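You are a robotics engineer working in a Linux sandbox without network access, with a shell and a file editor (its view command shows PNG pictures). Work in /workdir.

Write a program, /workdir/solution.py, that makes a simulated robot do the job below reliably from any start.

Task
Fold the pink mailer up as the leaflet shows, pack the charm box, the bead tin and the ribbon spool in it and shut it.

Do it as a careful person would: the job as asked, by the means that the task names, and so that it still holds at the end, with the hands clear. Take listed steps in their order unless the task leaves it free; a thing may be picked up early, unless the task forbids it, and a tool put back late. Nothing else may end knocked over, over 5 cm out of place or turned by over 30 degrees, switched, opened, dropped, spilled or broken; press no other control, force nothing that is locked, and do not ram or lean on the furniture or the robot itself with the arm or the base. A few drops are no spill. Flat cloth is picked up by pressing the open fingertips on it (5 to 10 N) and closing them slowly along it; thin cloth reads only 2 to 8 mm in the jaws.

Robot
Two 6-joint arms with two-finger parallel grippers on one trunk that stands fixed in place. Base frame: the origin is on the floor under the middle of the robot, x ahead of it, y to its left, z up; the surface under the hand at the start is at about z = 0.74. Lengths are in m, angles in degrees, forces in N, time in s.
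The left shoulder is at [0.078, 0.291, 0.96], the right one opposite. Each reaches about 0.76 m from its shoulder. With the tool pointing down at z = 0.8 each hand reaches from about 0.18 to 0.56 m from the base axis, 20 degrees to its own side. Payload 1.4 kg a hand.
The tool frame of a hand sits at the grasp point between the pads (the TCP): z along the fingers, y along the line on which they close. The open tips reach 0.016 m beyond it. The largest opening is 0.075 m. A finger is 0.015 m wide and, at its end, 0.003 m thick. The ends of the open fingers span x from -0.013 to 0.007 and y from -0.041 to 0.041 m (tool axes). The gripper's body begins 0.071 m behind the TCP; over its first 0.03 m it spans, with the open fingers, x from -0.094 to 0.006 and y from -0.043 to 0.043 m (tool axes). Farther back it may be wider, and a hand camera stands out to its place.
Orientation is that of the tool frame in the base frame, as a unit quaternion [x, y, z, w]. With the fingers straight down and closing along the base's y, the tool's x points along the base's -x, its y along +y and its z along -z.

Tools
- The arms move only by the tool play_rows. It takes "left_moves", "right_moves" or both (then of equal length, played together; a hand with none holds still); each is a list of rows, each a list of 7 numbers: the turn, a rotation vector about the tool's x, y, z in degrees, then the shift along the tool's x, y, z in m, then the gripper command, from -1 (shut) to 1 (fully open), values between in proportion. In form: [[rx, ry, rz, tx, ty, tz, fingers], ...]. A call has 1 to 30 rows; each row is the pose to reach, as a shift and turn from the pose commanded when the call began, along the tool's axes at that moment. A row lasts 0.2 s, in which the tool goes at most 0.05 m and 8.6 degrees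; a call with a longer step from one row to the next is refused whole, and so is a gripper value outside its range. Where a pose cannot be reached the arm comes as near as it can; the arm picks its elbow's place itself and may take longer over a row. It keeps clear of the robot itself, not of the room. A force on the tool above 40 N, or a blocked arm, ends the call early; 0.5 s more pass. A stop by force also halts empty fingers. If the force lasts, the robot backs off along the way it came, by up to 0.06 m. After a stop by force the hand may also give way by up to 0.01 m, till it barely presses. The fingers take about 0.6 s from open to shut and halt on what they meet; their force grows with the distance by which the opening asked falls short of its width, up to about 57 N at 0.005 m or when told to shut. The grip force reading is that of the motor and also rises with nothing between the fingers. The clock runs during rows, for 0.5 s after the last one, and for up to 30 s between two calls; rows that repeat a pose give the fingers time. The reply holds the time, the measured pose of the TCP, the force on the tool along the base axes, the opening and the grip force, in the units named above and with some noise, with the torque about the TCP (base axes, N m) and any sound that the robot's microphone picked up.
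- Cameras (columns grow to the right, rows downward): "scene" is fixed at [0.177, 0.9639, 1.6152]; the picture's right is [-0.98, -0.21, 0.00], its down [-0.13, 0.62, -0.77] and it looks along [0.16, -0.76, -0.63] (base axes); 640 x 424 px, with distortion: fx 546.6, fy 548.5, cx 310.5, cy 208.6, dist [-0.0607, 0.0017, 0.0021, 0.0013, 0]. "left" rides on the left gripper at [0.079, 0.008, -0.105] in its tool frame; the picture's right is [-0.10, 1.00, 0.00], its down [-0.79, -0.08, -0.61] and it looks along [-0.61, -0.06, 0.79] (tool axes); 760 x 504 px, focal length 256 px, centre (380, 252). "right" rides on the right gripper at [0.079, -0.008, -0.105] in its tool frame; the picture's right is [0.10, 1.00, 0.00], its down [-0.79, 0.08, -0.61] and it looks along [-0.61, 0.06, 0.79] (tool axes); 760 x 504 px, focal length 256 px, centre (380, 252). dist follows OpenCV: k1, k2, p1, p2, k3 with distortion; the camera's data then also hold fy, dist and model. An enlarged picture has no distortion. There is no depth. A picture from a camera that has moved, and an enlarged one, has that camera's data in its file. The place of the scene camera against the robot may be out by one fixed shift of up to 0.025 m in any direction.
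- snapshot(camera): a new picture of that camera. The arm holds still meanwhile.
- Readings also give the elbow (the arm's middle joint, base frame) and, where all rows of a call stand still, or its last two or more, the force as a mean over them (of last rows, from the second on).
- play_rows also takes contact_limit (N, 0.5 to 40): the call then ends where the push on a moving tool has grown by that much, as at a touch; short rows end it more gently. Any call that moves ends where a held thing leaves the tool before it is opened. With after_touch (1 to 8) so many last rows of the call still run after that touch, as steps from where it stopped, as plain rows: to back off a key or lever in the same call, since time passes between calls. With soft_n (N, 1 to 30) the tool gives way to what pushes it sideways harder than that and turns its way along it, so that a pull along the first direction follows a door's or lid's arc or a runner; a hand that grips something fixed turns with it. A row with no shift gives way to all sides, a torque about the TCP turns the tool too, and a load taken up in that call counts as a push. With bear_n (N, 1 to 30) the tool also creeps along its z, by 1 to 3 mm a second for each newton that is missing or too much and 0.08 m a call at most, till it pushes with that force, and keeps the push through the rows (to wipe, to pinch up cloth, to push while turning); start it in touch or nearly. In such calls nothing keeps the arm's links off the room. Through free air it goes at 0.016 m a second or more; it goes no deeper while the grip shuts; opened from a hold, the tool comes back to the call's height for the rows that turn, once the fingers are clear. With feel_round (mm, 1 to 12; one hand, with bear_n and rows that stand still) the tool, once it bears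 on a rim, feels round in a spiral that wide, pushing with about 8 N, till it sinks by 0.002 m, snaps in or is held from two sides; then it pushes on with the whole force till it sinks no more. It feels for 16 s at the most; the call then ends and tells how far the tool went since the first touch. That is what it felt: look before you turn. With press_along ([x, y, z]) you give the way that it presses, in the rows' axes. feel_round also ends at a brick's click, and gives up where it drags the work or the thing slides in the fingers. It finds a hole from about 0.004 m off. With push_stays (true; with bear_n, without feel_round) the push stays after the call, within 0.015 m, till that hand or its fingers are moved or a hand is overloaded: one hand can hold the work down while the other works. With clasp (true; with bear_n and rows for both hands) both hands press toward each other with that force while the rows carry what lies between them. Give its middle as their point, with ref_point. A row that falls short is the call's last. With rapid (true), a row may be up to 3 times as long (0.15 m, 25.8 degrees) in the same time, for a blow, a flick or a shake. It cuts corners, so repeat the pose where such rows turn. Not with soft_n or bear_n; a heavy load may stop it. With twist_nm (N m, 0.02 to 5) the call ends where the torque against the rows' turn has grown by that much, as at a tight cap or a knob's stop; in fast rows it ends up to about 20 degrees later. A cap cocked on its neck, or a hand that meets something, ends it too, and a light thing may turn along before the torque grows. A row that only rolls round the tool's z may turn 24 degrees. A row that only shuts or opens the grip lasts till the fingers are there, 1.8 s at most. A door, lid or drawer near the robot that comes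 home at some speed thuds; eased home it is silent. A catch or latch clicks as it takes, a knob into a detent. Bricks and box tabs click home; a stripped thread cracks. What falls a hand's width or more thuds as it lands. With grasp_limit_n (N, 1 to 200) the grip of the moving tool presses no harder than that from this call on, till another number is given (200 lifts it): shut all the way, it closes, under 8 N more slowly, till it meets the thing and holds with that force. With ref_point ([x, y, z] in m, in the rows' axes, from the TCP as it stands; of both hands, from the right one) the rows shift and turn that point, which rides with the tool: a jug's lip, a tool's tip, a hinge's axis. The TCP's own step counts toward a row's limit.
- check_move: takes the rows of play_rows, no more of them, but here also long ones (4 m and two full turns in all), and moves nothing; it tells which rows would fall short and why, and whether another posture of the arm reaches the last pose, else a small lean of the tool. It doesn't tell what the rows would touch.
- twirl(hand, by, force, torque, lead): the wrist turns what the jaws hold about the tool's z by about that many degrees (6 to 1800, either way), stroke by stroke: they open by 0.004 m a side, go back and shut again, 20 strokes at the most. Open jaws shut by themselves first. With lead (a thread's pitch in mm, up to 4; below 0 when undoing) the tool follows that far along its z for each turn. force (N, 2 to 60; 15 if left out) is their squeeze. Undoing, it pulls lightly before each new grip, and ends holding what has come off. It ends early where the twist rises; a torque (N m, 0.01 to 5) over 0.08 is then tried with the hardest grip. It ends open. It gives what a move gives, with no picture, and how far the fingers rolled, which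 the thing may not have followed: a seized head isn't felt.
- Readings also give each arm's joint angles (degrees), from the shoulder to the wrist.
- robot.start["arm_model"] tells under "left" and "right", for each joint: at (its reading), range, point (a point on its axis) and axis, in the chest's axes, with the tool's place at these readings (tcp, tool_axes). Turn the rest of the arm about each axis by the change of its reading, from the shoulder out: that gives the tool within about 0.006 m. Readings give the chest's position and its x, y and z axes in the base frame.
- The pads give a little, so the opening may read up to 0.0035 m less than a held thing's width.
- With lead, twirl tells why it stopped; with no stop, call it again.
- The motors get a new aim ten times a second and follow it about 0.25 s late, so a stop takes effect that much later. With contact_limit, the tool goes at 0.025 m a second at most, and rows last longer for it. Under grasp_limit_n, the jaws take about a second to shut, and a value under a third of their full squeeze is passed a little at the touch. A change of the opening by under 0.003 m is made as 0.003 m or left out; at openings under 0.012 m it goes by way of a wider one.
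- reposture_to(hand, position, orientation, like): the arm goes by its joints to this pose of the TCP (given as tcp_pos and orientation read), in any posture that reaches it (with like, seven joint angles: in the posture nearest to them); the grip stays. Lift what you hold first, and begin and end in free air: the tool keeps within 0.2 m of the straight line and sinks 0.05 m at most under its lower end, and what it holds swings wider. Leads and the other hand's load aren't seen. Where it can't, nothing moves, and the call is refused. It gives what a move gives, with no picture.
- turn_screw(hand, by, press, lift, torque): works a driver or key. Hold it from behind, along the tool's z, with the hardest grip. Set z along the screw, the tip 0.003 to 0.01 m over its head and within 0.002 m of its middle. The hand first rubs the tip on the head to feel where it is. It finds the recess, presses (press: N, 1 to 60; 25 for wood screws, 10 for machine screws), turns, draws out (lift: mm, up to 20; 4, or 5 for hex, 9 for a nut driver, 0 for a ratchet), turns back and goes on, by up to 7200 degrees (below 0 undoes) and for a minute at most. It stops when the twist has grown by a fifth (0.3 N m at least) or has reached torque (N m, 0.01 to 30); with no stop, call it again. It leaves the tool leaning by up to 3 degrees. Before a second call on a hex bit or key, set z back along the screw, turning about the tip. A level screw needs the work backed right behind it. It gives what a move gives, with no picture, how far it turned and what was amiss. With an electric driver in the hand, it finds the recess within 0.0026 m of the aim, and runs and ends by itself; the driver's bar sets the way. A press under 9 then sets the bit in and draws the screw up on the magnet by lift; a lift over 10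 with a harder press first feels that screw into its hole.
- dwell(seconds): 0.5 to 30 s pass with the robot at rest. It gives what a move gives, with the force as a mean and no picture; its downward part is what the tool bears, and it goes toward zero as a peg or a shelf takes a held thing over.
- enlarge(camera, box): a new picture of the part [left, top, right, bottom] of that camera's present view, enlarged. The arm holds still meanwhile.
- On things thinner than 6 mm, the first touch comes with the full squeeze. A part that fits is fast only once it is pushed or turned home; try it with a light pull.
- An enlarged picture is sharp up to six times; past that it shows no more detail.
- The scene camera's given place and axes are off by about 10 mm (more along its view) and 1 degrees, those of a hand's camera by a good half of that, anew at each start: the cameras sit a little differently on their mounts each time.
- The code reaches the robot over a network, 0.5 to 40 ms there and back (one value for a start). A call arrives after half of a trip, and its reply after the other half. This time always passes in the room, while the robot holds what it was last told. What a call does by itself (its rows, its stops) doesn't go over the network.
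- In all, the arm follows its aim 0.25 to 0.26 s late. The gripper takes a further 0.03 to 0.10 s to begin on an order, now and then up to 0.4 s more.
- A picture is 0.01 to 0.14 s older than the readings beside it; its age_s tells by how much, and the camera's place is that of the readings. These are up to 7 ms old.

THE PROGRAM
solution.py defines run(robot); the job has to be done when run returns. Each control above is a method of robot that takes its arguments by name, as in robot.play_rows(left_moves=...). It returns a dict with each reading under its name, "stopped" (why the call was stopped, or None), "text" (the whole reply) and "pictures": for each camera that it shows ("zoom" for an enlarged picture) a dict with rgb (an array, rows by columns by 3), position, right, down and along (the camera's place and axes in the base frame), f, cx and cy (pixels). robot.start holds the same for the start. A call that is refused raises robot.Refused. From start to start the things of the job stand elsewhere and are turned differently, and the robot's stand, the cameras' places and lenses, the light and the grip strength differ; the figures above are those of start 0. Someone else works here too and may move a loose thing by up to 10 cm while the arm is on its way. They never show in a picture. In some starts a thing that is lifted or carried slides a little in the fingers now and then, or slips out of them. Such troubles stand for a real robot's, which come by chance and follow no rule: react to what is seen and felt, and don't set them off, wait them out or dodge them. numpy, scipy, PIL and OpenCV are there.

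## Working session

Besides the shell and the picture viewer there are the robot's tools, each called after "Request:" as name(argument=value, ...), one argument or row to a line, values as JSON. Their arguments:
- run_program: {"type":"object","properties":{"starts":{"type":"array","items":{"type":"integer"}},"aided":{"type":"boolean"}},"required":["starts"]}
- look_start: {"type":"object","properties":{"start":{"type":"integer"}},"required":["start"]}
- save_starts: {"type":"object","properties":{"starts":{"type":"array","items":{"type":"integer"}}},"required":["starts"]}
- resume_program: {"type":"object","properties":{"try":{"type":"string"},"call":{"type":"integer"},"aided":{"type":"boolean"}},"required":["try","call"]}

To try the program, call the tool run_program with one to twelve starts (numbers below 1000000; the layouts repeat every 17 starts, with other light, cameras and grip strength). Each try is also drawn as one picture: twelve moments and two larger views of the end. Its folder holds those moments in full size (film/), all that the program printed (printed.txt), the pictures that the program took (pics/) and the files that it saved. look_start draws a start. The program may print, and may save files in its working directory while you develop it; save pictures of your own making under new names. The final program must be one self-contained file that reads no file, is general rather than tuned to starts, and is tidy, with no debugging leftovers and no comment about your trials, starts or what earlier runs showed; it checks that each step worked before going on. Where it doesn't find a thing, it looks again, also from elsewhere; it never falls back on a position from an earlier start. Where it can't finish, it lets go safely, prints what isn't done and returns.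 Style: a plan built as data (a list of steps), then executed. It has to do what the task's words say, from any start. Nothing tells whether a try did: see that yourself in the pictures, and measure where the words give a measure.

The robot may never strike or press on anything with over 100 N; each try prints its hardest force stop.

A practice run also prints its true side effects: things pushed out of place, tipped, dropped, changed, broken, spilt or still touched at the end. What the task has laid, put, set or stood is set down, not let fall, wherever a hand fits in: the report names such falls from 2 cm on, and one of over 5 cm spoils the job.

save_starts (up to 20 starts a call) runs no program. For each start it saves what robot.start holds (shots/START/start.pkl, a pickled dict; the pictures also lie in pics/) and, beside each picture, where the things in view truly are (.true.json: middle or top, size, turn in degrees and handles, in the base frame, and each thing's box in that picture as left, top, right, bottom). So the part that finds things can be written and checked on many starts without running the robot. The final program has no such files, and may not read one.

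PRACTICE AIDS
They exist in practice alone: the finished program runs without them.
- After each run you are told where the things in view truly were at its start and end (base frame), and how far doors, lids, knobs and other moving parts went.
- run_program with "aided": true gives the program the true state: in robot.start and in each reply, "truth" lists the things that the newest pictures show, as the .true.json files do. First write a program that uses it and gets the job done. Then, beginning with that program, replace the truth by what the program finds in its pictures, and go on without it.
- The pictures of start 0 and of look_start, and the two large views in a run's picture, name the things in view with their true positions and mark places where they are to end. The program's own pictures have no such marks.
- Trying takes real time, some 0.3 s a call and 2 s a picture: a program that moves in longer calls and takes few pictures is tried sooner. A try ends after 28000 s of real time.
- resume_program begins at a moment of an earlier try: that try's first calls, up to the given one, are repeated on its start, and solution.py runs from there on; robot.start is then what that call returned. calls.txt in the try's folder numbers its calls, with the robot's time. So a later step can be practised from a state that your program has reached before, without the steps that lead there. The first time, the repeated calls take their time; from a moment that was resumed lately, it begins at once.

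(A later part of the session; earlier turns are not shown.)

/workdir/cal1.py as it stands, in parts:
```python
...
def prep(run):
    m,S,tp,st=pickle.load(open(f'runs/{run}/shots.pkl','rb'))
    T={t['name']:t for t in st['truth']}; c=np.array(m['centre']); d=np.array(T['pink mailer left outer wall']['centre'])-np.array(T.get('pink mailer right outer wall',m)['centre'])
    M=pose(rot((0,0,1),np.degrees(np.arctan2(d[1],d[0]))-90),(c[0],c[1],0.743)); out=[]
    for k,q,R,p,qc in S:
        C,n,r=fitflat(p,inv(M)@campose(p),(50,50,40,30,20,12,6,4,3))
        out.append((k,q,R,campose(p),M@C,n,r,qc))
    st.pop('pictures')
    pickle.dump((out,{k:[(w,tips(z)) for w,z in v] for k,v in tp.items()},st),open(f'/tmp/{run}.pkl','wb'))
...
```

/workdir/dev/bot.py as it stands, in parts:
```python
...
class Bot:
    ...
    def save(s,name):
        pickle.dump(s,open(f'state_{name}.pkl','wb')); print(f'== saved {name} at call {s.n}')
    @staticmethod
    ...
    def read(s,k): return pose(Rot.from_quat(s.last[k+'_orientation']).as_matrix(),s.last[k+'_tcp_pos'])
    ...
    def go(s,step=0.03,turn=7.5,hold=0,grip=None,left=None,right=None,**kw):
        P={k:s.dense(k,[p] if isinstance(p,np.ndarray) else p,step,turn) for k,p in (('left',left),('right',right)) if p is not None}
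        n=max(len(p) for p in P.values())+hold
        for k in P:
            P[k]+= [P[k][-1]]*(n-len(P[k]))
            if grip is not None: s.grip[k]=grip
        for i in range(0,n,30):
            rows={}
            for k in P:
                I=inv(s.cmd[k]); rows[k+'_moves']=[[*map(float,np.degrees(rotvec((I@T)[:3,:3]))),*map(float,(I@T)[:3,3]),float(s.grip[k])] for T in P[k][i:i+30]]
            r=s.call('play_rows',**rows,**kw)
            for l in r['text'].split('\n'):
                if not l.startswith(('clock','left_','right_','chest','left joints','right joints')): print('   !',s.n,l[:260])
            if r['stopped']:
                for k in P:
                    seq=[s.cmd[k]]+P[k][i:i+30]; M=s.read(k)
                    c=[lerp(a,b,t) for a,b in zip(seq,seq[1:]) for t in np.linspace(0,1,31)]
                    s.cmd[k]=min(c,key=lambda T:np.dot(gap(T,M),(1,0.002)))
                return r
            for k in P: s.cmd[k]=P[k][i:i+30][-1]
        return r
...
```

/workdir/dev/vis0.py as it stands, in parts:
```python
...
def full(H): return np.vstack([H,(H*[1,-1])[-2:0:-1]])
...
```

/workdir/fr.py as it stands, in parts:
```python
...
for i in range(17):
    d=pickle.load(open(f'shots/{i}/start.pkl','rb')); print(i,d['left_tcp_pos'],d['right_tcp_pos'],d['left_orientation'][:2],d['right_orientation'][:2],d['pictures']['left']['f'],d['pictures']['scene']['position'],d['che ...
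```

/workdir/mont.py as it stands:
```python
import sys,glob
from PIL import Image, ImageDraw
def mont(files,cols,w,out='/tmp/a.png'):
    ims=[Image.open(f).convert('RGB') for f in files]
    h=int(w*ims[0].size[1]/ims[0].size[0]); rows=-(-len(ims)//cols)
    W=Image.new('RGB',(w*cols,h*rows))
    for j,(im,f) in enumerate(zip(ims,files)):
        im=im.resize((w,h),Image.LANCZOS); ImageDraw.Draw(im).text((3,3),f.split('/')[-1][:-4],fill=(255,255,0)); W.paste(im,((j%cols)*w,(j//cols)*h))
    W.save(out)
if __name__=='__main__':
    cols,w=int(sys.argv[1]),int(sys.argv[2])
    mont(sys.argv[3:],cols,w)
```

```bash
cd /workdir; mkdir -p src; cat > src/a_geom.py <<'EOF'
import cv2
import numpy as np
from scipy.ndimage import map_coordinates
from scipy.optimize import least_squares
from scipy.spatial.transform import Rotation

SIDES = ("left", "right")
TABLE = 0.740
X, Y, Z = np.eye(3)


class Trouble(Exception):
    """A step did not come out as it should."""


# ---------------------------------------------------------------- geometry

def unit(v):
    v = np.asarray(v, float)
    return v / np.linalg.norm(v)


def sin(degrees):
    return np.sin(np.radians(degrees))


def cos(degrees):
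    return np.cos(np.radians(degrees))


def pose(R=None, p=(0, 0, 0)):
    T = np.eye(4)
    if R is not None:
        T[:3, :3] = R
    T[:3, 3] = p
    return T


def inv(T):
    return pose(T[:3, :3].T, -T[:3, :3].T @ T[:3, 3])


def app(T, points):
    return np.asarray(points, float) @ T[:3, :3].T + T[:3, 3]


def rot(axis, degrees):
    x, y, z = unit(axis)
    K = np.array([[0, -z, y], [z, 0, -x], [-y, x, 0]])
    return np.eye(3) + sin(degrees) * K + (1 - cos(degrees)) * K @ K


def about(point, axis, degrees):
    R = rot(axis, degrees)
    return pose(R, point - R @ np.asarray(point, float))


def rotvec(R):
    return Rotation.from_matrix(R).as_rotvec()


def nudge(v):
    """The pose of a turn v[:3] (degrees) and a shift v[3:] (mm)."""
    return pose(Rotation.from_rotvec(v[:3], degrees=True).as_matrix(), np.asarray(v[3:]) / 1000)


def frame(z, x):
    """Axes with the given z, and an x as near the given one as may be."""
    z, x = unit(z), np.asarray(x, float)
    x = unit(x - z * (x @ z))
    return np.column_stack([x, np.cross(z, x), z])


def between(A, B, t):
    turn = Rotation.from_rotvec(t * rotvec(A[:3, :3].T @ B[:3, :3])).as_matrix()
    return pose(A[:3, :3] @ turn, A[:3, 3] + t * (B[:3, 3] - A[:3, 3]))


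def apart(A, B):
    """Distance and angle between two poses."""
    return np.linalg.norm(A[:3, 3] - B[:3, 3]), np.degrees(np.linalg.norm(rotvec(A[:3, :3].T @ B[:3, :3])))


def on_table(x, y, yaw):
    return pose(rot(Z, yaw), (x, y, TABLE))


def heading(T):
    return np.degrees(np.arctan2(T[1, 0], T[0, 0]))


def downward(p, yaw=0.0, pitch=0.0, roll=0.0):
    """A tool pose with the fingers down, then leant forward (pitch) and to the left (roll), and turned."""
    return pose(rot(Z, yaw) @ rot(Y, -pitch) @ rot(X, roll) @ frame(-Z, -X), p)


EOF
cat > src/b_arm.py <<'EOF'
# ---------------------------------------------------------------- arms

JOINTS = [0, 1, 3, 4, 5, 6]
JOINT_LAG = np.array([0.2, 0.75, 0.55, 0.45, 0.45, 0.38])   # degrees by which friction holds each joint back
BACKLASH = np.array([0.16, 0.03, 0.0, 0.0, 0.0, 0.05])      # degrees by which each link trails its motor
# Expected spread of what is calibrated: camera mount, arm base, joint zeros, sag per N m.
SPREAD = np.array([0.8, 0.8, 0.8, 8, 8, 14, 0.3, 0.3, 0.3, 5, 5, 3, 1, 1, 1.5, 2, 1.5, 1, 0.1, 0.15, 0.4, 0.4])


class Arm:
    """Kinematics of one arm, with the difference between where it reads and where it truly is."""

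    def __init__(self, start, side):
        model = start["arm_model"][side]
        chest = pose(None, (0, 0, start["chest position"][2]))
        self.side = side
        self.rest = np.array(model["at"])[JOINTS]
        self.limits = np.array(model["range"])[JOINTS]
        self.points = app(chest, np.array(model["point"])[JOINTS])
        self.axes = np.array([unit(a) for a in np.array(model["axis"])[JOINTS]])
        self.tool = pose(frame(model["tool_axes"][2], model["tool_axes"][0]), app(chest, model["tcp"]))
        self.command = self.reading(start)
        self.given_mount = inv(self.command) @ Picture(start["pictures"][side]).pose
        self.q = self.wanted = self.solve(self.command, self.rest)[0]
        self.lead = np.zeros(6)
        self.trailing = np.zeros(6)
        self.opening = start[side + "_gripper_width"]
        self.calibrate(np.zeros(len(SPREAD)))

    def calibrate(self, values):
        self.values = values
        self.mount = self.given_mount @ nudge(values[:6])
        self.base = pose(None, self.points[0]) @ nudge(values[6:12]) @ pose(None, -self.points[0])
        self.zeros = values[12:18]
        self.sag = np.r_[0, values[18:22], 0]

    def reading(self, reply):
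        return pose(Rotation.from_quat(reply[self.side + "_orientation"]).as_matrix(), reply[self.side + "_tcp_pos"])

    def chain(self, q):
        """The tool's pose, and a point and the direction of each joint's axis."""
        T, points, axes = np.eye(4), [], []
        for point, axis, turn in zip(self.points, self.axes, q - self.rest):
            points.append(app(T, point))
            axes.append(T[:3, :3] @ axis)
            T = T @ about(point, axis, turn)
        return T @ self.tool, np.array(points), np.array(axes)

    def solve(self, T, q):
        """Joint angles near q that read as the pose T, and by how much they miss it."""
        q = np.array(q, float)
        for _ in range(30):
            now, points, axes = self.chain(q)
            miss = np.r_[T[:3, 3] - now[:3, 3], 0.2 * rotvec(T[:3, :3] @ now[:3, :3].T)]
            if np.linalg.norm(miss) < 2e-5:
                break
            J = np.vstack([np.cross(axes, now[:3, 3] - points).T, 0.2 * axes.T])
            step = np.linalg.solve(J.T @ J + 1e-5 * np.eye(6), J.T @ miss)
            q += np.degrees(step * min(1, 0.4 / np.abs(step).max()))
            q[2] = np.clip(q[2], 1, 178)
        return q, np.linalg.norm(miss)

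    def weight(self, q):
        """The torque that the links' weight puts on each joint."""
        T, points, axes = self.chain(q)
        middles = np.vstack([(points[1:4] + points[2:5]) / 2, app(T, [(-0.044, 0, -0.15), (-0.035, 0, -0.085)])])
        pull = np.outer([1.4, 1.0, 0.45, 0.4, 0.7], -9.8 * Z)
        torques = np.einsum("jlk,jk->jl", np.cross(middles[None] - points[:, None], pull[None]), axes)
        return (torques * np.triu(np.ones((6, 5)), -1)).sum(1)

    def true_pose(self, q, trailing=0.0, weight=None):
        weight = self.weight(q) if weight is None else weight
        return self.base @ self.chain(q + self.zeros + self.sag * weight - BACKLASH * trailing)[0]

    def joints_for(self, T, near):
        """The readings at which the tool truly has the pose T, and the degrees left to the nearest joint stop."""
        q, miss = self.solve(inv(self.base) @ T, near + self.zeros)
        q = q - self.zeros - self.sag * self.weight(q)
        room = np.minimum(q - self.limits[:, 0], self.limits[:, 1] - q)
        room[2] -= 15
        return q, (room.min() if miss < 1e-3 else -90.0)

    def room(self, T):
        bearing = np.degrees(np.arctan2(*(T[:2, 3] - self.points[0, :2])[::-1]))
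        return self.joints_for(T, np.array([bearing * self.axes[0, 2], 30, 100, 50, 90, 0]))[1]

    @property
    def pose(self):
        return self.true_pose(self.q, self.trailing)

    @property
    def aim(self):
        return self.true_pose(self.wanted)


class Rig:
    """The robot, moved in true poses of the tools."""

    def __init__(self, robot):
        self.robot = robot
        self.reply = robot.start
        self.arms = {side: Arm(robot.start, side) for side in SIDES}

    def call(self, name, **arguments):
        reply = getattr(self.robot, name)(**arguments)
        if "clock" in reply:
            self.reply = reply
            for arm in self.arms.values():
                q = arm.solve(arm.reading(reply), np.array(reply[arm.side + "_joint angles"])[JOINTS])[0]
                arm.trailing = np.where(np.abs(arm.lead) > 0, arm.lead / JOINT_LAG, arm.trailing)
                arm.q = q
        return reply

    def force(self, side):
        return np.array(self.reply.get(side + "_mean force", self.reply[side + "_contact_force"]))

    def width(self, side):
        return self.reply[side + "_gripper_width"]

    def plan_rows(self, arm, path, step):
        """For each row on the way through the poses of path: the joints wanted, the lead and the command."""
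        rows, last, q, lead = [], arm.aim, arm.wanted, arm.lead
        for goal in path:
            distance, angle = apart(last, goal)
            count = int(np.ceil(max(distance / step, angle / min(6.5, 400 * step), 1e-3)))
            for i in range(1, count + 1):
                new, room = arm.joints_for(between(last, goal, i / count), q)
                if room < -6:
                    raise Trouble(f"the {arm.side} hand cannot reach {np.round(goal[:3, 3], 3)}")
                lead = np.clip(lead + 2 * (new - q), -JOINT_LAG, JOINT_LAG)
                q = new
                rows.append((q, lead, arm.chain(q + lead)[0]))
            last = goal
        return rows

    def move(self, paths, step=0.03, opening=None, linger=0, **options):
        """Take the hands along their paths (side: poses). Tells whether the move was stopped on the way."""
        plans = {side: self.plan_rows(self.arms[side], np.reshape(path, (-1, 4, 4)), step) for side, path in paths.items()}
        count = max(map(len, plans.values())) + linger
        for side, plan in plans.items():
            plan += plan[-1:] * (count - len(plan))
            if opening is not None:
                self.arms[side].opening = opening
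        for first in range(0, count, 30):
            parts = {side: plan[first:first + 30] for side, plan in plans.items()}
            moves = {side + "_moves": self.as_rows(self.arms[side], part) for side, part in parts.items()}
            stopped = self.call("play_rows", **moves, **options)["stopped"]
            for side, part in parts.items():
                self.note_command(self.arms[side], part, stopped)
            if stopped:
                return True
        return False

    @staticmethod
    def as_rows(arm, part):
        fingers = float(np.clip(arm.opening / 0.0375 - 1, -1, 1))
        steps = [inv(arm.command) @ command for _, _, command in part]
        return [[*np.degrees(rotvec(T[:3, :3])).tolist(), *T[:3, 3].tolist(), fingers] for T in steps]

    def note_command(self, arm, part, stopped):
        """After a stop the command lies on the rows' line, as far along as the tool got."""
        if stopped:
            marks = [(arm.wanted, arm.lead, arm.command)] + part
            here = arm.reading(self.reply)
            line = [(b[1], between(a[2], b[2], t)) for a, b in zip(marks, marks[1:]) for t in np.linspace(0, 1, 21)]
            arm.lead, arm.command = min(line, key=lambda mark: np.dot(apart(mark[1], here), (1, 0.002)))
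            arm.wanted = arm.solve(arm.command, arm.q)[0] - arm.lead
        else:
            arm.wanted, arm.lead, arm.command = part[-1]
        arm.trailing = arm.lead / JOINT_LAG

    def go(self, side, path, **options):
        return self.move({side: path}, **options)

    def shift(self, side, by, **options):
        return self.go(side, pose(None, by) @ self.arms[side].aim, **options)

    def fingers(self, side, opening, **options):
        self.go(side, self.arms[side].aim, opening=opening, linger=2, **options)
        return self.width(side)

    def look(self, side, box=None):
        """A picture from a hand's camera, with the calibrated pose of that camera."""
        if box is None:
            picture = Picture(self.call("snapshot", camera=side)["pictures"][side])
        else:
            picture = Picture(self.call("enlarge", camera=side, box=box)["pictures"]["zoom"])
        arm = self.arms[side]
        picture.pose = arm.pose @ arm.mount
        return picture


EOF
cat > src/c_vision.py <<'EOF'
# ---------------------------------------------------------------- pictures

class Picture:
    def __init__(self, data):
        self.rgb = np.asarray(data["rgb"])
        self.pose = pose(frame(data["along"], data["right"]), data["position"])
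        self.focal = np.array([data["f"], data.get("fy", data["f"])])
        self.centre = np.array([data["cx"], data["cy"]])
        self.distortion = data.get("dist")
        smooth = cv2.GaussianBlur(self.rgb.astype(np.float32), (0, 0), 0.7)
        self.light = smooth.mean(2)
        self.colour = smooth / self.white(smooth)
        red, green, blue = np.moveaxis(self.colour, 2, 0)
        self.pinkness = red + blue - 2 * green

    def white(self, smooth):
        """The colour of the table top, which is the commonest pale thing."""
        pixels = smooth[::4, ::4].reshape(-1, 3) + 1
        pale = pixels[(np.abs(np.log(pixels[:, 0] / pixels[:, 1]) - 0.05) < 0.15) & (pixels[:, 1] > 90)]
        if len(pale) < 200:
            return np.array([200.0, 190.0, 172.0], np.float32)
        return np.median(pale[pale[:, 1] >= np.median(pale[:, 1])], axis=0)

    def pink(self):
        red, green, blue = np.moveaxis(np.log(self.colour + 0.02), 2, 0)
        return (red - green > 0.17) & (red - green < 0.8) & (blue - green > 0.02) & (red > -1.2)

    def pale(self):
        red, green, blue = np.moveaxis(np.log(self.colour + 0.02), 2, 0)
        return (np.abs(red - green) < 0.12) & (np.abs(blue - green) < 0.2) & (green > -0.6)

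    def project(self, points, camera=None):
        """Pixels of points; those behind the camera come out far off the picture."""
        local = app(inv(self.pose if camera is None else camera), points)
        x, y = np.moveaxis(local[..., :2] / np.maximum(local[..., 2:], 1e-4), -1, 0)
        if self.distortion is not None:
            k1, k2, p1, p2, k3 = self.distortion
            r = np.minimum(x * x + y * y, 1.0)
            scale = 1 + r * (k1 + r * (k2 + r * k3))
            x, y = x * scale + 2 * p1 * x * y + p2 * (r + 2 * x * x), y * scale + 2 * p2 * x * y + p1 * (r + 2 * y * y)
        return self.centre + self.focal * np.stack([x, y], -1)

    def from_above(self, image, T, xs, ys):
        """The image spread over the grid xs, ys of the plane z = 0 of the pose T; zero outside the view."""
        grid = np.stack([*np.meshgrid(xs, ys), np.zeros((len(ys), len(xs)))], -1)
        pixels = np.clip(self.project(app(T, grid)), -50, 5000).astype(np.float32)
        return cv2.remap(image.astype(np.float32), pixels, None, cv2.INTER_LINEAR)


def find_fingertips(pictures):
    """Directions to both fingertips in the camera's axes, from enlarged pictures with different backgrounds."""
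    light = np.max([p.light / np.percentile(p.light, 70) for p in pictures], axis=0)
    dark = light < (np.percentile(light, 5) + np.percentile(light, 50)) / 2
    count, labels, stats, _ = cv2.connectedComponentsWithStats(dark.astype(np.uint8))
    fingers = sorted(range(1, count), key=lambda i: -stats[i, cv2.CC_STAT_AREA])[:2]
    if len(fingers) < 2 or min(stats[fingers, cv2.CC_STAT_AREA]) < 1500:
        raise Trouble("a hand's camera does not show its fingertips")
    focal, centre, tips = pictures[0].focal, pictures[0].centre, []
    for finger in fingers:
        rows, columns = np.nonzero(labels == finger)
        tip = np.array([columns[rows < rows.min() + 0.006 * focal[0]].mean(), rows.min()])
        tips.append((tip - centre) / focal)
    return np.array(sorted(tips, key=lambda tip: tip[0]))


def edge_marks(corners, spacing=0.004):
    """Points along the sides of a closed outline, and the direction of the side at each."""
    points, directions = [], []
    for a, b in zip(corners, np.roll(corners, -1, axis=0)):
        length = np.linalg.norm(b - a)
        if length >= 0.005:
            count = max(1, int((length - 0.003) / spacing))
            along = 0.0015 + (np.arange(count) + 0.5) / count * (length - 0.003)
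            points += [a + (b - a) * t / length for t in along]
            directions += [(b - a) / length] * count
    return np.array(points), np.array(directions)


def find_edges(picture, camera, points, directions, outward, reach):
    """Search across each edge point for the end of the pink: which were found, where, and the edge's normal."""
    pixels = picture.project(points, camera)
    tangent = picture.project(points + 1e-4 * directions, camera) - pixels
    normal = tangent[:, ::-1] * (-1, 1) / (np.linalg.norm(tangent, axis=1, keepdims=True) + 1e-12)
    normal *= np.sign(((picture.project(points + 1e-4 * outward, camera) - pixels) * normal).sum(1, keepdims=True))
    offsets = np.arange(-reach - 3, reach + 3.1, 0.5)
    where = np.moveaxis(pixels[:, None] + normal[:, None] * offsets[:, None], -1, 0)[::-1]
    pinkness = map_coordinates(picture.pinkness, where, order=1, cval=np.nan)
    green = map_coordinates(picture.colour[..., 1], where, order=1)
    drop = np.nan_to_num(pinkness[:, :-6] - pinkness[:, 6:], nan=-1.0)
    index, best = np.arange(len(points)), drop[:, 3:-3].argmax(1) + 3
    before, peak, after = (drop[index, best + k] for k in (-1, 0, 1))
    fine = np.clip(0.5 * (before - after) / np.minimum(before - 2 * peak + after, -1e-6), -1, 1)
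    found = (peak > 0.1) & (green[index, np.minimum(best + 14, len(offsets) - 1)] > 0.45)
    return found, pixels + normal * (offsets[best + 3] + 0.5 * fine)[:, None], normal


EOF
cat > src/d_blank.py <<'EOF'
# ---------------------------------------------------------------- the flat blank
# The mailer's axes: origin on the table under the middle of its floor, x from the front wall to the lid, y to the left.

CARD = 0.003
HALF_OUTLINE = np.array([
    (-110, 0), (-111.5, 5.4), (-115.3, 9.3), (-120.8, 10.8), (-120.8, 90), (-118.7, 90), (-116.8, 118.5), (-103, 143.4),
    (-65.4, 143.4), (-61.4, 139), (-59.8, 139), (-59.8, 156.3), (-55.9, 156.3), (-52.8, 222.3), (52.8, 222.3),
    (55.9, 156.3), (59.8, 156.3), (59.8, 139), (61.4, 139), (65.4, 143.4), (103, 143.4), (116.8, 118.5), (118.7, 90),
    (120.8, 90), (122.5, 82), (127.2, 96.8), (137.6, 110.4), (153.2, 123.5), (171.4, 134.7), (209.4, 134.7),
    (227.6, 82.3), (234.8, 82.3), (234.8, 76.8), (272.2, 76.6), (280.8, 73.3), (288.3, 65.6), (291, 56.8), (291, 0)]) / 1000
OUTLINE = np.vstack([HALF_OUTLINE, (HALF_OUTLINE * (1, -1))[-2:0:-1]])


def guess_blank(pictures):
    """The pose of the flat blank that best matches the pink in the pictures, and how well it does (up to 1)."""
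    cell = 0.006
    xs, ys = np.arange(-0.2, 1.1, cell), np.arange(-0.9, 0.7, cell)
    votes = sum(p.from_above(p.pink() * 1.0 - p.pale(), on_table(0, 0, 0), xs, ys) for p in pictures)
    votes = np.clip(votes, -1, 1)
    half, best = 58, (-1, None)
    for yaw in range(-180, 180, 3):
        shape = np.zeros((2 * half + 1, 2 * half + 1), np.float32)
        cv2.fillPoly(shape, [np.round(OUTLINE @ rot(Z, yaw)[:2, :2].T / cell + half).astype(np.int32)], 1)
        pattern = 2 * shape - cv2.dilate(shape, np.ones((11, 11)))
        _, score, _, (i, j) = cv2.minMaxLoc(cv2.matchTemplate(votes, pattern, cv2.TM_CCORR) / np.abs(pattern).sum())
        if score > best[0]:
            best = score, on_table(xs[i + half], ys[j + half], yaw)
    return best[1], best[0]


def fit_flat(picture, mailer):
    """The camera's pose in the axes of the flat blank, from its outline; None if that is not seen well."""
    points, directions = edge_marks(np.c_[OUTLINE, np.full(len(OUTLINE), CARD)])
    outward, camera = np.cross(Z, directions), inv(mailer) @ picture.pose
    for reach in (45, 45, 35, 25, 18, 12, 6, 4, 3):
        found, edges, normals = find_edges(picture, camera, points, directions, outward, reach)

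        def misses(v):
            across = ((picture.project(points[found], camera @ nudge(v)) - edges[found]) * normals[found]).sum(1)
            return np.r_[across, v * (0.5, 0.5, 0.5, 0.03, 0.03, 0.03)]

        fit = least_squares(misses, np.zeros(6), loss="cauchy", f_scale=reach / 5, x_scale=(1, 1, 1, 4, 4, 4), max_nfev=25)
        camera = camera @ nudge(fit.x)
    return camera if (np.abs(fit.fun[:-6]) < 0.7).sum() > 140 else None


# ---------------------------------------------------------------- calibration

TIP_BOX = [260, 150, 500, 290]
TIP_OPENING = 0.06
TIP_MARKS = np.array([(0.004, side * (TIP_OPENING / 2 + 0.0015), 0.016) for side in (-1, 1)])
PARKED = {"left": downward((0.28, 0.33, 0.97)), "right": downward((0.28, -0.40, 0.97))}


def viewing_poses(arm, mailer, count):
    """Varied poses low over the blank from which the hand's camera sees it, in an order that is short to travel."""
    draw, poses = np.random.default_rng(0).uniform, []
    for _ in range(4000):
        T = downward(app(mailer, draw((-0.12, -0.2, 0.07), (0.15, 0.2, 0.15))), *draw((-90, -15, -40), (90, 35, 40)))
        camera, sight = app(T, (0.079, 0, -0.105)), T[:3, :3] @ (-0.4, 0, 0.9)
        seen = camera + sight * (TABLE - camera[2]) / sight[2]
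        clear = min(camera[0], app(T, (-0.044, 0, -0.2))[0]) > 0.21
        if clear and np.linalg.norm(seen - app(mailer, (0.04, 0, 0))) < 0.13 and arm.room(T) > 10:
            poses.append(T)
        if len(poses) == count:
            break
    ordered = [arm.aim]
    while poses:
        ordered.append(poses.pop(np.argmin([np.dot(apart(ordered[-1], T), (1, 0.004)) for T in poses])))
    return ordered[1:]


def calibrate(rig, side, mailer, count=14):
    """Fit the arm and its camera to views of the flat blank. Returns the blank's pose, as fitted along with them."""
    arm, views, close_ups = rig.arms[side], [], []
    for i, T in enumerate(viewing_poses(arm, mailer, count)):
        rig.go(side, T, opening=TIP_OPENING, linger=2)
        camera = fit_flat(rig.look(side), mailer)
        if camera is not None:
            views.append((arm.q, arm.trailing, arm.weight(arm.q), camera))
        if i % 4 == 1:
            close_ups.append(rig.look(side, TIP_BOX))
    if len(views) < count / 2:
        raise Trouble(f"the {side} camera does not see the blank well")
    tips = find_fingertips(close_ups)
    marks = TIP_MARKS + np.outer((-0.5, 0.5), Y) * (rig.width(side) - TIP_OPENING)

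    def blank(v):
        return mailer @ nudge((0, 0, v[-3], v[-2], v[-1], 0))

    def misses(v):
        arm.calibrate(v[:-3] * SPREAD)
        rows = []
        for q, trailing, weight, camera in views:
            error = inv(arm.true_pose(q, trailing, weight)) @ blank(v) @ camera @ inv(arm.mount)
            rows += [error[:3, 3] / 0.0007, np.degrees(rotvec(error[:3, :3])) / 0.12]
        local = app(inv(arm.mount), marks)
        rows.append((local[:, :2] / local[:, 2:] - tips).ravel() / 0.001)
        return np.concatenate(rows + [v[:-3], v[-3:] * ((0.1, 0.01, 0.01) if side == "right" else (10, 5, 5))])

    fit = least_squares(misses, np.r_[arm.values / SPREAD, 0, 0, 0], method="lm", max_nfev=300)
    fit = least_squares(misses, fit.x, loss="soft_l1", f_scale=1.5, max_nfev=8)
    arm.calibrate(fit.x[:-3] * SPREAD)
    rig.debug = views, fit
    return blank(fit.x)


EOF
cat > dev/dv.py <<'EOF'
import sys,glob,pickle,os
for _f in sorted(glob.glob('/workdir/src/*.py')): exec(compile(open(_f).read(),_f,'exec'),globals())
np.set_printoptions(suppress=True,linewidth=200)
SH={'front wall':'FW','back wall':'BW','lid':'LID'}
class Dev(Rig):
    n=0; truth=None
    def call(s,name,**kw):
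        r=Rig.call(s,name,**kw); s.n+=1
        if 'truth' in r: s.truth=r['truth']
        if name in('play_rows','reposture_to'):
            for l in r['text'].split('\n'):
                if not l.startswith(('clock','left_','right_','chest','left joints','right joints')): print('    !',s.n,l[:200].replace('the force on the tool changed by as much as was asked; the commanded pose now lies on the row\'s line, as far along as the tool got','touch'))
        return r
    def __getstate__(s):
        d=dict(s.__dict__); d.pop('robot'); d['reply']={k:v for k,v in d['reply'].items() if k!='pictures'}; return d
    def save(s,name): pickle.dump(s,open(f'state_{name}.pkl','wb')); print(f'== saved {name} at call {s.n}')
    def T(s): return {t['name']:t for t in (s.truth or [])}
    def angs(s):
        sh=lambda n:SH.get(n[12:],''.join(w[0] for w in n.split()[2:]).upper())
        return {sh(n):t['now'] for n,t in sorted(s.T().items()) if 'now' in t}
    def trueM(s):
        m=s.T()['pink mailer']; return on_table(*m['centre'][:2],m['yaw']+90)
    def rep(s,k,tag='',pt=(0,0,.016),only=None):
        a=s.arms[k]; I=inv(s.M); p=app(I@a.pose,pt)*1000; e=app(I@a.aim,pt)*1000-p; m=s.T().get('pink mailer',{'centre':[0,0,0],'yaw':0,'tilt':0})
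        c=app(I,m['centre'])*1000
        print(f'{s.n:3d} {tag:8s}{k[0]}',np.round(p,1),'aim+',np.round(e).astype(int),'F',np.round(I[:3,:3]@s.force(k),1),f'w{s.width(k)*1000:.1f}','| box',np.round(c).astype(int),round(m['yaw']+90-heading(s.M)),m['tilt'],' '.join(f'{n}={v:.0f}' for n,v in s.angs().items() if (abs(v)>1.5 if only is None else n in only)))
    def scene(s,half=0.2,at=(0.03,0,0.05)):
        sc=s.sc; pts=sc.project(app(s.M,np.array(at)+half*np.array([(1,0,0),(-1,0,0),(0,1,0),(0,-1,0)])))
        c=pts.mean(0); w=np.abs(pts-c).max(); 
        s.call('enlarge',camera='scene',box=[int(max(0,c[0]-w)),int(max(0,c[1]-w*.66)),int(min(639,c[0]+w)),int(min(423,c[1]+w*.66))])
def quiet(): sys.stdout=open('log.txt','w',buffering=1)
def load(robot,run,name):
    s=pickle.load(open(f'/workdir/runs/{run}/state_{name}.pkl','rb')); s.robot=robot; return s
def tool(M,point,z,x,at=(0,0,.016)):
    R=frame(z,x); return M@pose(R,np.asarray(point,float)-R@at)
EOF
cat > t_guess.py <<'EOF'
import sys; sys.path.insert(0,'dev')
from dv import *
import json,time
for i in range(17):
    d=pickle.load(open(f'shots/{i}/start.pkl','rb')); ps={k:Picture(p) for k,p in d['pictures'].items()}
    t=time.time(); M,s=guess_blank(ps.values()); m=[t for t in json.load(open(f'shots/{i}/pics/000_scene.true.json'))['things'] if t['name']=='pink mailer'][0]
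    C=fit_flat(ps['right'],M)
    print(i,round(s,2),np.round(M[:2,3]-m['centre'][:2],3),round(heading(M)-m['yaw']-90),C is not None,round(time.time()-t,1))
EOF
python3 t_guess.py
cat > solution.py <<'EOF'
import sys; sys.path.insert(0,'/workdir/dev')
from dv import *
def run(robot):
    quiet(); b=Dev(robot); b.sc=Picture(robot.start['pictures']['scene'])
    M,s=guess_blank([Picture(p) for p in robot.start['pictures'].values()])
    b.go('left',PARKED['left'])
    for k in ('right','left'):
        M=calibrate(b,k,M); v,fit=b.debug
        print(k,len(v),M[:2,3],heading(M),np.round(b.arms[k].values,1),np.round(np.sqrt((fit.fun[:6*len(v)].reshape(-1,6)**2).mean(0)),1))
        b.go(k,PARKED[k])
    b.M=M; b.save('cal')
    for k in SIDES:
        for p,z in (((0,0,0),(0,-.3,-1) if k=='left' else (0,0,-1)),((-.03,0.05,0),(0.3,-.3,-1) if k=='left' else (0,0.5,-1))):
            T=lambda h:tool(M,np.array(p)+(0,0,h),z,(-1,0.5 if k=='left' else 0,0))
            b.go(k,T(0.015),opening=0); b.rep(k,'above')
            for h in (6,4,2,0,-3,-6,-10,-15):
                b.go(k,T(h/1000),linger=2); b.rep(k,f'h{h}')
            b.go(k,T(0.03)); b.rep(k,'up')
        b.go(k,PARKED[k])
EOF
```

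```text
0 0.86 [0.002 0.006] -1 True 0.2
1 0.87 [0.015 0.024] 3 True 0.2
2 0.82 [-0.009 -0.002] -4 True 0.2
3 0.84 [-0.004  0.003] -4 True 0.2
4 0.8 [0.019 0.01 ] 2 True 0.2
5 0.78 [ 0.009 -0.015] 3 True 0.2
6 0.84 [0.013 0.001] 1 True 0.2
7 0.89 [-0.001 -0.01 ] -2 True 0.2
8 0.78 [-0.004  0.009] 2 True 0.2
9 0.83 [-0.005  0.004] -2 True 0.2
10 0.8 [0.012 0.007] -1 True 0.2
11 0.86 [ 0.015 -0.018] -1 True 0.2
12 0.83 [0.002 0.004] 0 True 0.2
13 0.92 [ 0.009 -0.002] 0 True 0.2
14 0.81 [-0.001  0.007] 1 True 0.2
15 0.76 [0.002 0.015] 1 True 0.2
16 0.73 [-0.01  -0.008] 2 True 0.2
```

Request:
run_program(
  starts=[3],
  aided=true,
)

```text
start 3: the program ran to its end; ended at 131 s after 109 calls; force stops 0; side effects: none; picture: runs/007_start3/film.png
truly, at the start (base frame, m): pink mailer middle [0.344, -0.135, 0.741], turned -83.0 degrees; charm box middle [0.335, 0.172, 0.752], turned -99.0 degrees; pink mailer inside top [0.348, -0.134, 0.743], turned -83.0 degrees; bead tin middle [0.422, 0.152, 0.752], turned -113.0 degrees; ribbon spool middle [0.51, 0.132, 0.752], turned -88.0 degrees; pink mailer front wall middle [0.255, -0.146, 0.741], turned to 0.0 degrees (shut 90.0, open 0.0); order tray middle [0.422, 0.152, 0.744], turned -103.0 degrees; pink mailer left outer wall middle [0.329, -0.01, 0.741], turned to -0.0 degrees (shut 90.0, open 0.0); pink mailer left front ear middle [0.242, -0.03, 0.741], turned to -0.0 degrees (shut 90.0, open 0.0); pink mailer back wall middle [0.434, -0.123, 0.741], turned to -0.0 degrees (shut 90.0, open 0.0); pink mailer left inner wall middle [0.321, 0.058, 0.741], turned to 0.0 degrees (shut 90.0, open 0.0); pink mailer right outer wall middle [0.36, -0.259, 0.741], turned to -0.0 degrees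 (shut 90.0, open 0.0); pink mailer right front ear middle [0.27, -0.261, 0.741], turned to -0.0 degrees (shut 90.0, open 0.0); pink mailer left wall top middle [0.325, 0.024, 0.741], turned to 0.0 degrees (shut 90.0, open 0.0); pink mailer left back ear middle [0.419, -0.008, 0.741], turned to 0.0 degrees (shut 90.0, open 0.0); pink mailer right back ear middle [0.447, -0.239, 0.741], turned to 0.0 degrees (shut 90.0, open 0.0)
truly, at the end (base frame, m): pink mailer middle [0.345, -0.134, 0.742], turned -83.0 degrees; charm box middle [0.335, 0.172, 0.752], turned -99.0 degrees; pink mailer inside top [0.349, -0.133, 0.743], turned -83.0 degrees; bead tin middle [0.422, 0.152, 0.752], turned -113.0 degrees; ribbon spool middle [0.51, 0.132, 0.752], turned -88.0 degrees; pink mailer right inner wall middle [0.369, -0.326, 0.742], turned to -0.0 degrees (shut 90.0, open 0.0); pink mailer right wall top middle [0.365, -0.292, 0.742], turned to -0.0 degrees (shut 90.0, open 0.0); pink mailer right front ear middle [0.271, -0.26, 0.742], turned to 0.0 degrees (shut 90.0, open 0.0); pink mailer right outer wall middle [0.36, -0.258, 0.742], turned to 0.0 degrees (shut 90.0, open 0.0); pink mailer right back ear middle [0.448, -0.238, 0.742], turned to 0.0 degrees (shut 90.0, open 0.0); order tray middle [0.422, 0.152, 0.744], turned -103.0 degrees; pink mailer front wall middle [0.256, -0.145, 0.742], turned to 0.0 degrees (shut 90.0, open 0.0); pink mailer left inner wall middle [0.321, 0.059, 0.742], turned to -0.0 degrees (shut 90.0, open 0.0); heart block middle [0.51, -0.585, 0.756], turned -82.0 degrees; pink mailer right lid wing middle [0.537, -0.216, 0.742], turned to 0.0 degrees (shut 90.0, open 0.0); pink mailer back wall middle [0.435, -0.122, 0.742], turned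 to 0.0 degrees (shut 90.0, open 0.0)
truly, parts that move: pink mailer front wall turns from 90 (shut) to 0 (open) degrees: 0 at the start, 0 to 0 on the way, 0 at the end; pink mailer left outer wall turns from 90 (shut) to 0 (open) degrees: -0 at the start, -0 to -0 on the way, 0 at the end; pink mailer left front ear turns from 90 (shut) to 0 (open) degrees: -0 at the start, -0 to -0 on the way, 0 at the end; pink mailer back wall turns from 90 (shut) to 0 (open) degrees: -0 at the start, -0 to -0 on the way, 0 at the end; pink mailer left inner wall turns from 90 (shut) to 0 (open) degrees: 0 at the start, 0 to 0 on the way, -0 at the end; pink mailer right outer wall turns from 90 (shut) to 0 (open) degrees: -0 at the start, -0 to -0 on the way, 0 at the end; pink mailer right front ear turns from 90 (shut) to 0 (open) degrees: -0 at the start, -0 to -0 on the way, 0 at the end; pink mailer left wall top turns from 90 (shut) to 0 (open) degrees: 0 at the start, 0 to 0 on the way, -0 at the end
```

```bash
cd /workdir; cat $(ls -d runs/* | tail -1)/log.txt; ls -d runs/* | tail -1
```

```text
right 9 [ 0.33938721 -0.13930841] 6.557385415184126 [ 0.2  0.1  0.2 -2.4  8.9 19.6 -0.1 -0.3 -0.   0.   0.  -0.9 -0.  -0.2 -0.1  0.8  1.2 -1.8  0.   0.2  0.5  0.3] [1.3 0.7 0.3 0.9 0.6 0.8]
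left 14 [ 0.33938371 -0.13930268] 6.563125102291152 [-0.1 -0.5  0.3 -0.9 -1.2 -8.3  0.1 -0.8 -0.1  2.3 -4.1 -3.2  0.7  0.3 -0.8  1.1  1.1  0.1  0.   0.1  0.6  0.6] [0.9 1.  0.4 0.4 0.7 0.4]
== saved cal at call 67
 68 above   l [ 0.4  1.2 16.6] aim+ [-1 -1 -2] F [-0.9  2.5  1.4] w0.0 | box [5 4 1] 0 0 
 69 h6      l [ 0.2 -0.6  7.3] aim+ [ 0  1 -1] F [-0.5  0.3  0.2] w0.0 | box [5 4 1] 0 0 
 70 h4      l [-1.   0.9  2.8] aim+ [ 1 -1  1] F [-0.5  1.5  1. ] w0.0 | box [5 4 1] 0 0 
 71 h2      l [-1.2  0.8  2.7] aim+ [ 1 -1 -1] F [-0.8  1.5  1.9] w0.0 | box [5 4 1] 0 0 
 72 h0      l [-1.2  0.8  2.5] aim+ [ 1 -1 -3] F [-0.9  2.3  2.2] w0.0 | box [5 4 1] 0 0 
 73 h-3     l [-1.2  0.8  2.3] aim+ [ 1 -1 -5] F [-0.6  2.4  2.8] w0.0 | box [5 4 1] 0 0 
 74 h-6     l [-0.7  1.   1.8] aim+ [ 1 -1 -8] F [-0.8  2.5  3.9] w0.0 | box [5 4 1] 0 0 
 75 h-10    l [-1.   0.8  1.6] aim+ [  1  -1 -12] F [-1.2  3.3  5.4] w0.0 | box [5 4 1] 0 0 
 76 h-15    l [-1.6  0.5  1.3] aim+ [  2   0 -16] F [-1.1  3.8  6.7] w0.0 | box [5 4 1] 0 0 
 77 up      l [-2.6  1.6 23. ] aim+ [ 3 -1  7] F [ 0.7 -1.5 -0.7] w0.0 | box [6 4 2] 0 0 
 78 above   l [-29.   51.5  11.9] aim+ [-1 -1  3] F [ 0.3 -1.5 -0.3] w0.0 | box [6 4 2] 0 0 
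 79 h6      l [-28.8  49.7   6.8] aim+ [-1  0 -1] F [-0.1  0.3  0.3] w0.0 | box [6 4 2] 0 0 
 80 h4      l [-29.6  50.4   4.4] aim+ [0 0 0] F [0.2 0.2 1.8] w0.0 | box [6 4 1] 0 0 
 81 h2      l [-29.5  50.5   4.2] aim+ [-1  0 -2] F [-0.3  1.   2.5] w0.0 | box [6 4 1] 0 0 
 82 h0      l [-29.4  50.5   4.1] aim+ [-1  0 -4] F [-0.1  1.4  3.4] w0.0 | box [6 4 1] 0 0 
 83 h-3     l [-29.8  50.2   3.7] aim+ [ 0  0 -7] F [-0.4  1.2  4.3] w0.0 | box [6 4 1] 0 0 
 84 h-6     l [-29.8  50.1   3.5] aim+ [  0   0 -10] F [-0.6  2.1  6.4] w0.0 | box [6 4 1] 0 0 
 85 h-10    l [-29.5  49.7   3.2] aim+ [ -1   0 -13] F [-1.4  3.1  8.7] w0.0 | box [6 4 1] 0 0 
 86 h-15    l [-29.   49.5   2.9] aim+ [ -1   1 -18] F [-2.1  3.6 11. ] w0.0 | box [6 3 1] 0 0 
 87 up      l [-32.   54.6  25.5] aim+ [ 2 -4  4] F [ 0.7 -0.4  0.5] w0.0 | box [6 3 1] 0 0 
 89 above   r [-0.3  0.8 14.9] aim+ [ 0 -1  0] F [-0.2 -0.7  0.1] w0.0 | box [6 3 1] 0 0 
 90 h6      r [0.8 1.4 6.6] aim+ [-1 -2 -1] F [0.  0.1 0.4] w0.0 | box [6 3 1] 0 0 
 91 h4      r [-1.2  0.6  3.8] aim+ [ 1 -1  0] F [-0.  -0.2  0.1] w0.0 | box [6 3 1] 0 0 
 92 h2      r [-1.1  0.6  2.3] aim+ [ 1 -1  0] F [ 1.  -0.4  3.6] w0.0 | box [6 3 1] 0 0 
 93 h0      r [-1.1  0.6  2.1] aim+ [ 1 -1 -2] F [ 1.1 -0.3  5.6] w0.0 | box [6 3 1] 0 0 
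 94 h-3     r [-1.1  0.7  1.9] aim+ [ 1 -1 -5] F [-0.  -0.7  6.1] w0.0 | box [6 3 1] 0 0 
 95 h-6     r [-1.2  0.9  1.7] aim+ [ 1 -1 -8] F [ 0.7 -0.6  8.2] w0.0 | box [6 3 1] 0 0 
 96 h-10    r [-1.2  0.9  1.4] aim+ [  1  -1 -11] F [ 0.4 -0.9 10.4] w0.0 | box [6 3 1] 0 0 
 97 h-15    r [-1.2  0.9  1. ] aim+ [  1  -1 -16] F [-0.2 -1.4 13.4] w0.0 | box [6 3 1] 0 0 
 98 up      r [-1.6  0.8 31.2] aim+ [ 1 -1 -1] F [-0.  -0.3  0. ] w0.0 | box [6 3 1] 0 0 
 99 above   r [-31.3  50.   15.3] aim+ [1 0 0] F [0.5 0.2 0.5] w0.0 | box [6 3 1] 0 0 
100 h6      r [-32.7  49.6   4.5] aim+ [3 0 1] F [-0.8  0.   0.6] w0.0 | box [6 3 1] 0 0 
101 h4      r [-33.6  49.4   4. ] aim+ [3 0 0] F [-0.3 -0.2  1.3] w0.0 | box [6 3 1] 0 0 
102 h2      r [-33.5  49.4   3.6] aim+ [ 3  1 -2] F [-0.9 -0.6  3.1] w0.0 | box [6 3 1] 0 0 
103 h0      r [-33.8  50.    3.2] aim+ [ 4  0 -3] F [-1.1 -1.9  4.6] w0.0 | box [6 3 1] 0 0 
104 h-3     r [-33.9  50.5   3. ] aim+ [ 4 -1 -6] F [-0.6 -1.9  5.9] w0.0 | box [6 4 1] 0 0 
105 h-6     r [-34.2  51.    3. ] aim+ [ 4 -1 -9] F [-1.  -2.7  7.9] w0.0 | box [6 4 1] 0 0 
106 h-10    r [-34.   50.9   2.6] aim+ [  4  -1 -13] F [-1.4 -3.9 10.6] w0.0 | box [6 4 1] 0 0 
107 h-15    r [-33.4  52.5   1.8] aim+ [  3  -3 -17] F [-1.4 -5.1 13.4] w0.0 | box [6 5 1] 0 0 
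108 up      r [-31.7  51.2  31.1] aim+ [ 2 -1 -1] F [ 0.   0.1 -0.6] w0.0 | box [6 5 2] 0 0 
runs/007_start3
```

```bash
cd /workdir; cat > lg.sh <<'EOF'
#!/bin/bash
d=$(ls -d /workdir/runs/* | tail -1); echo $d; cat $d/log.txt | cut -c1-${W:-230}; tail -12 $d/printed.txt | cut -c1-200
if [ -n "$1" ]; then python3 /workdir/mont.py $1 $2 $(ls $d/pics/*_${3:-zoom}.png | grep -v /000_ | tail -${4:-12}); fi
EOF
chmod +x lg.sh; cat > solution.py <<'EOF'
import sys; sys.path.insert(0,'/workdir/dev')
from dv import *
def run(robot):
    quiet(); b=load(robot,'007_start3','cal'); M=b.M
    H=lambda h:tool(M,(0,0.03,h),(0.1,-.4,-1),(-1,0.2,0))
    b.go('left',[H(0.06),H(0.015)],opening=0); b.go('left',H(-0.012),step=0.01,linger=2); b.rep('left','hold')
    w=0.04; at=(0,-w/2,0.016)
    F=lambda v,h,t=35:tool(M,(0,v,h),(0,sin(t),-cos(t)),(-1,0,0),at)
    b.go('right',[F(-0.235,0.08),F(-0.235,0.012)],opening=w); b.rep('right','above',at)
    for v,h in ((-235,-2),(-228,-2),(-222,-2),(-216,-2),(-214,4),(-212,10),(-208,18),(-200,28),(-190,40),(-175,55),(-155,70),(-130,80),(-100,85),(-70,80)):
        b.go('right',F(v/1000,h/1000),step=0.01,linger=1); b.rep('right',f'{v},{h}',at)
        if h in(10,40,80): b.scene()
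    b.scene()
    b.go('right',[F(-0.15,0.12),F(-0.25,0.12)]); b.rep('right','off',at); b.scene()
    b.call('dwell',seconds=5); b.rep('right','5s',at)
    b.call('dwell',seconds=20); b.rep('right','25s',at)
    b.look('right')
EOF
```

```text
(no output)
```

Request:
resume_program(
  try="007_start3",
  call=67,
  aided=true,
)

```text
start 3: the program ran to its end; ended at 128 s after 27 calls; force stops 0; side effects: order box is still touched; picture: runs/008_start3/film.png
truly, at the start (base frame, m): pink mailer middle [0.344, -0.135, 0.741], turned -83.0 degrees; charm box middle [0.335, 0.172, 0.752], turned -99.0 degrees; pink mailer inside top [0.348, -0.134, 0.743], turned -83.0 degrees; bead tin middle [0.422, 0.152, 0.752], turned -113.0 degrees; ribbon spool middle [0.51, 0.132, 0.752], turned -88.0 degrees; pink mailer front wall middle [0.255, -0.146, 0.741], turned to 0.0 degrees (shut 90.0, open 0.0); order tray middle [0.422, 0.152, 0.744], turned -103.0 degrees; pink mailer left outer wall middle [0.329, -0.01, 0.741], turned to -0.0 degrees (shut 90.0, open 0.0); pink mailer left front ear middle [0.242, -0.03, 0.741], turned to -0.0 degrees (shut 90.0, open 0.0); pink mailer back wall middle [0.434, -0.123, 0.741], turned to -0.0 degrees (shut 90.0, open 0.0); pink mailer left inner wall middle [0.321, 0.058, 0.741], turned to 0.0 degrees (shut 90.0, open 0.0); pink mailer right outer wall middle [0.36, -0.259, 0.741], turned to -0.0 degrees (shut 90.0, open 0.0); pink mailer right front ear middle [0.27, -0.261, 0.741], turned to -0.0 degrees (shut 90.0, open 0.0); pink mailer left wall top middle [0.325, 0.024, 0.741], turned to 0.0 degrees (shut 90.0, open 0.0); pink mailer left back ear middle [0.419, -0.008, 0.741], turned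 to 0.0 degrees (shut 90.0, open 0.0); pink mailer right back ear middle [0.447, -0.239, 0.741], turned to 0.0 degrees (shut 90.0, open 0.0)
truly, at the end (base frame, m): pink mailer middle [0.346, -0.139, 0.741], turned -83.0 degrees; charm box middle [0.335, 0.172, 0.752], turned -99.0 degrees; pink mailer inside top [0.35, -0.139, 0.743], turned -83.0 degrees; bead tin middle [0.422, 0.152, 0.752], turned -113.0 degrees; ribbon spool middle [0.51, 0.132, 0.752], turned -88.0 degrees; pink mailer left outer wall middle [0.331, -0.015, 0.742], turned to 0.0 degrees (shut 90.0, open 0.0); pink mailer front wall middle [0.257, -0.151, 0.742], turned to 0.0 degrees (shut 90.0, open 0.0); pink mailer back wall middle [0.436, -0.128, 0.741], turned to -0.0 degrees (shut 90.0, open 0.0); pink mailer left front ear middle [0.243, -0.035, 0.742], turned to 0.0 degrees (shut 90.0, open 0.0); pink mailer left back ear middle [0.42, -0.013, 0.742], turned to 0.0 degrees (shut 90.0, open 0.0); pink mailer left wall top middle [0.326, 0.019, 0.742], turned to -0.0 degrees (shut 90.0, open 0.0); pink mailer right inner wall middle [0.371, -0.332, 0.742], turned to -0.0 degrees (shut 90.0, open 0.0); pink mailer left inner wall middle [0.322, 0.053, 0.742], turned to -0.0 degrees (shut 90.0, open 0.0); pink mailer right wall top middle [0.367, -0.298, 0.742], turned to 0.0 degrees (shut 90.0, open 0.0); pink mailer right outer wall middle [0.362, -0.263, 0.742], turned to 0.4 degrees (shut 90.0, open 0.0); pink mailer right front ear middle [0.273, -0.266, 0.742], turned to 0.0 degrees (shut 90.0, open 0.0)
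truly, parts that move: pink mailer front wall turns from 90 (shut) to 0 (open) degrees: 0 at the start, 0 to 0 on the way, 0 at the end; pink mailer left outer wall turns from 90 (shut) to 0 (open) degrees: -0 at the start, -0 to -0 on the way, 0 at the end; pink mailer left front ear turns from 90 (shut) to 0 (open) degrees: -0 at the start, -0 to -0 on the way, 0 at the end; pink mailer back wall turns from 90 (shut) to 0 (open) degrees: -0 at the start, -0 to -0 on the way, -0 at the end; pink mailer left inner wall turns from 90 (shut) to 0 (open) degrees: 0 at the start, 0 to 0 on the way, -0 at the end; pink mailer right outer wall turns from 90 (shut) to 0 (open) degrees: -0 at the start, -0 to 0.4 on the way, 0.4 at the end; pink mailer right front ear turns from 90 (shut) to 0 (open) degrees: -0 at the start, -0 to -0 on the way, 0 at the end; pink mailer left wall top turns from 90 (shut) to 0 (open) degrees: 0 at the start, 0 to 0 on the way, -0 at the end
```

```bash
cd /workdir; ./lg.sh 3 500
```

```text
/workdir/runs/008_start3
 69 hold    l [ 1.1 27.   2.1] aim+ [ -1   3 -14] F [-0.3  2.   5.6] w0.0 | box [7 0 1] 0 0 
 70 above   r [  -2.3 -234.7   10.4] aim+ [2 0 2] F [-1.2  0.9  0.9] w40.0 | box [7 0 1] 0 0 
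 71 -235,-2 r [  -2.2 -234.5    2.3] aim+ [ 2  0 -4] F [-0.  -0.9  3.5] w39.8 | box [7 0 1] 0 0 
 72 -228,-2 r [  -2.  -233.5    2.4] aim+ [ 2  6 -4] F [ 0.  -2.3  1.7] w40.0 | box [7 0 1] 0 0 
 73 -222,-2 r [  -0.1 -229.6    2.2] aim+ [ 0  8 -4] F [ 0.1 -1.9  2.5] w40.0 | box [7 0 1] 0 0 
 74 -216,-2 r [   0.7 -228.9    2.4] aim+ [-1 13 -4] F [ 0.5 -4.6  2.5] w40.0 | box [7 0 1] 0 0 
 75 -214,4  r [   0.3 -228.6    2.8] aim+ [ 0 15  1] F [ 0.2 -3.8  0.9] w40.3 | box [7 0 1] 0 0 
 76 -212,10 r [  -1.2 -214.1    8.9] aim+ [1 2 1] F [ 1.7 -0.4 -0.6] w40.0 | box [7 0 1] 0 0 
 78 -208,18 r [  -1.3 -210.3   16.7] aim+ [1 2 1] F [ 0.5 -0.2 -1.1] w40.0 | box [7 0 1] 0 0 
 79 -200,28 r [  -2.3 -200.8   26.6] aim+ [2 1 1] F [ 0.7 -0.3 -1.5] w40.0 | box [7 0 1] 0 0 
 80 -190,40 r [  -2.  -191.    38.7] aim+ [2 1 1] F [ 0.1 -0.6 -1.3] w40.0 | box [7 0 1] 0 0 
 82 -175,55 r [  -2.7 -176.2   55. ] aim+ [3 1 0] F [ 1.4 -0.9 -1.1] w40.0 | box [7 0 1] 0 0 
 83 -155,70 r [  -2.8 -156.1   69.1] aim+ [3 1 1] F [ 1.5 -0.5 -0.4] w40.0 | box [7 0 1] 0 0 
 84 -130,80 r [  -1.  -131.5   78.9] aim+ [1 1 1] F [ 1.1 -0.8 -0.7] w40.0 | box [7 0 1] 0 0 
 86 -100,85 r [  -1.7 -101.4   84.9] aim+ [2 1 0] F [ 0.9  0.2 -0.4] w40.0 | box [7 0 1] 0 0 
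 87 -70,80  r [ -1.2 -72.3  79.5] aim+ [1 2 1] F [ 1.2 -0.1 -0.4] w40.0 | box [7 0 1] 0 0 
 90 off     r [  -1.1 -248.1  120.9] aim+ [ 1 -2 -1] F [-1.  -0.2 -0.1] w40.0 | box [7 0 1] 0 0 
 92 5s      r [  -0.9 -248.4  120.9] aim+ [ 1 -2 -1] F [-1.1  1.   0. ] w40.0 | box [7 0 1] 0 0 
 93 25s     r [  -0.4 -249.1  120.7] aim+ [ 0 -1 -1] F [-0.9  0.8  0. ] w40.0 | box [7 0 1] 0 0 
```

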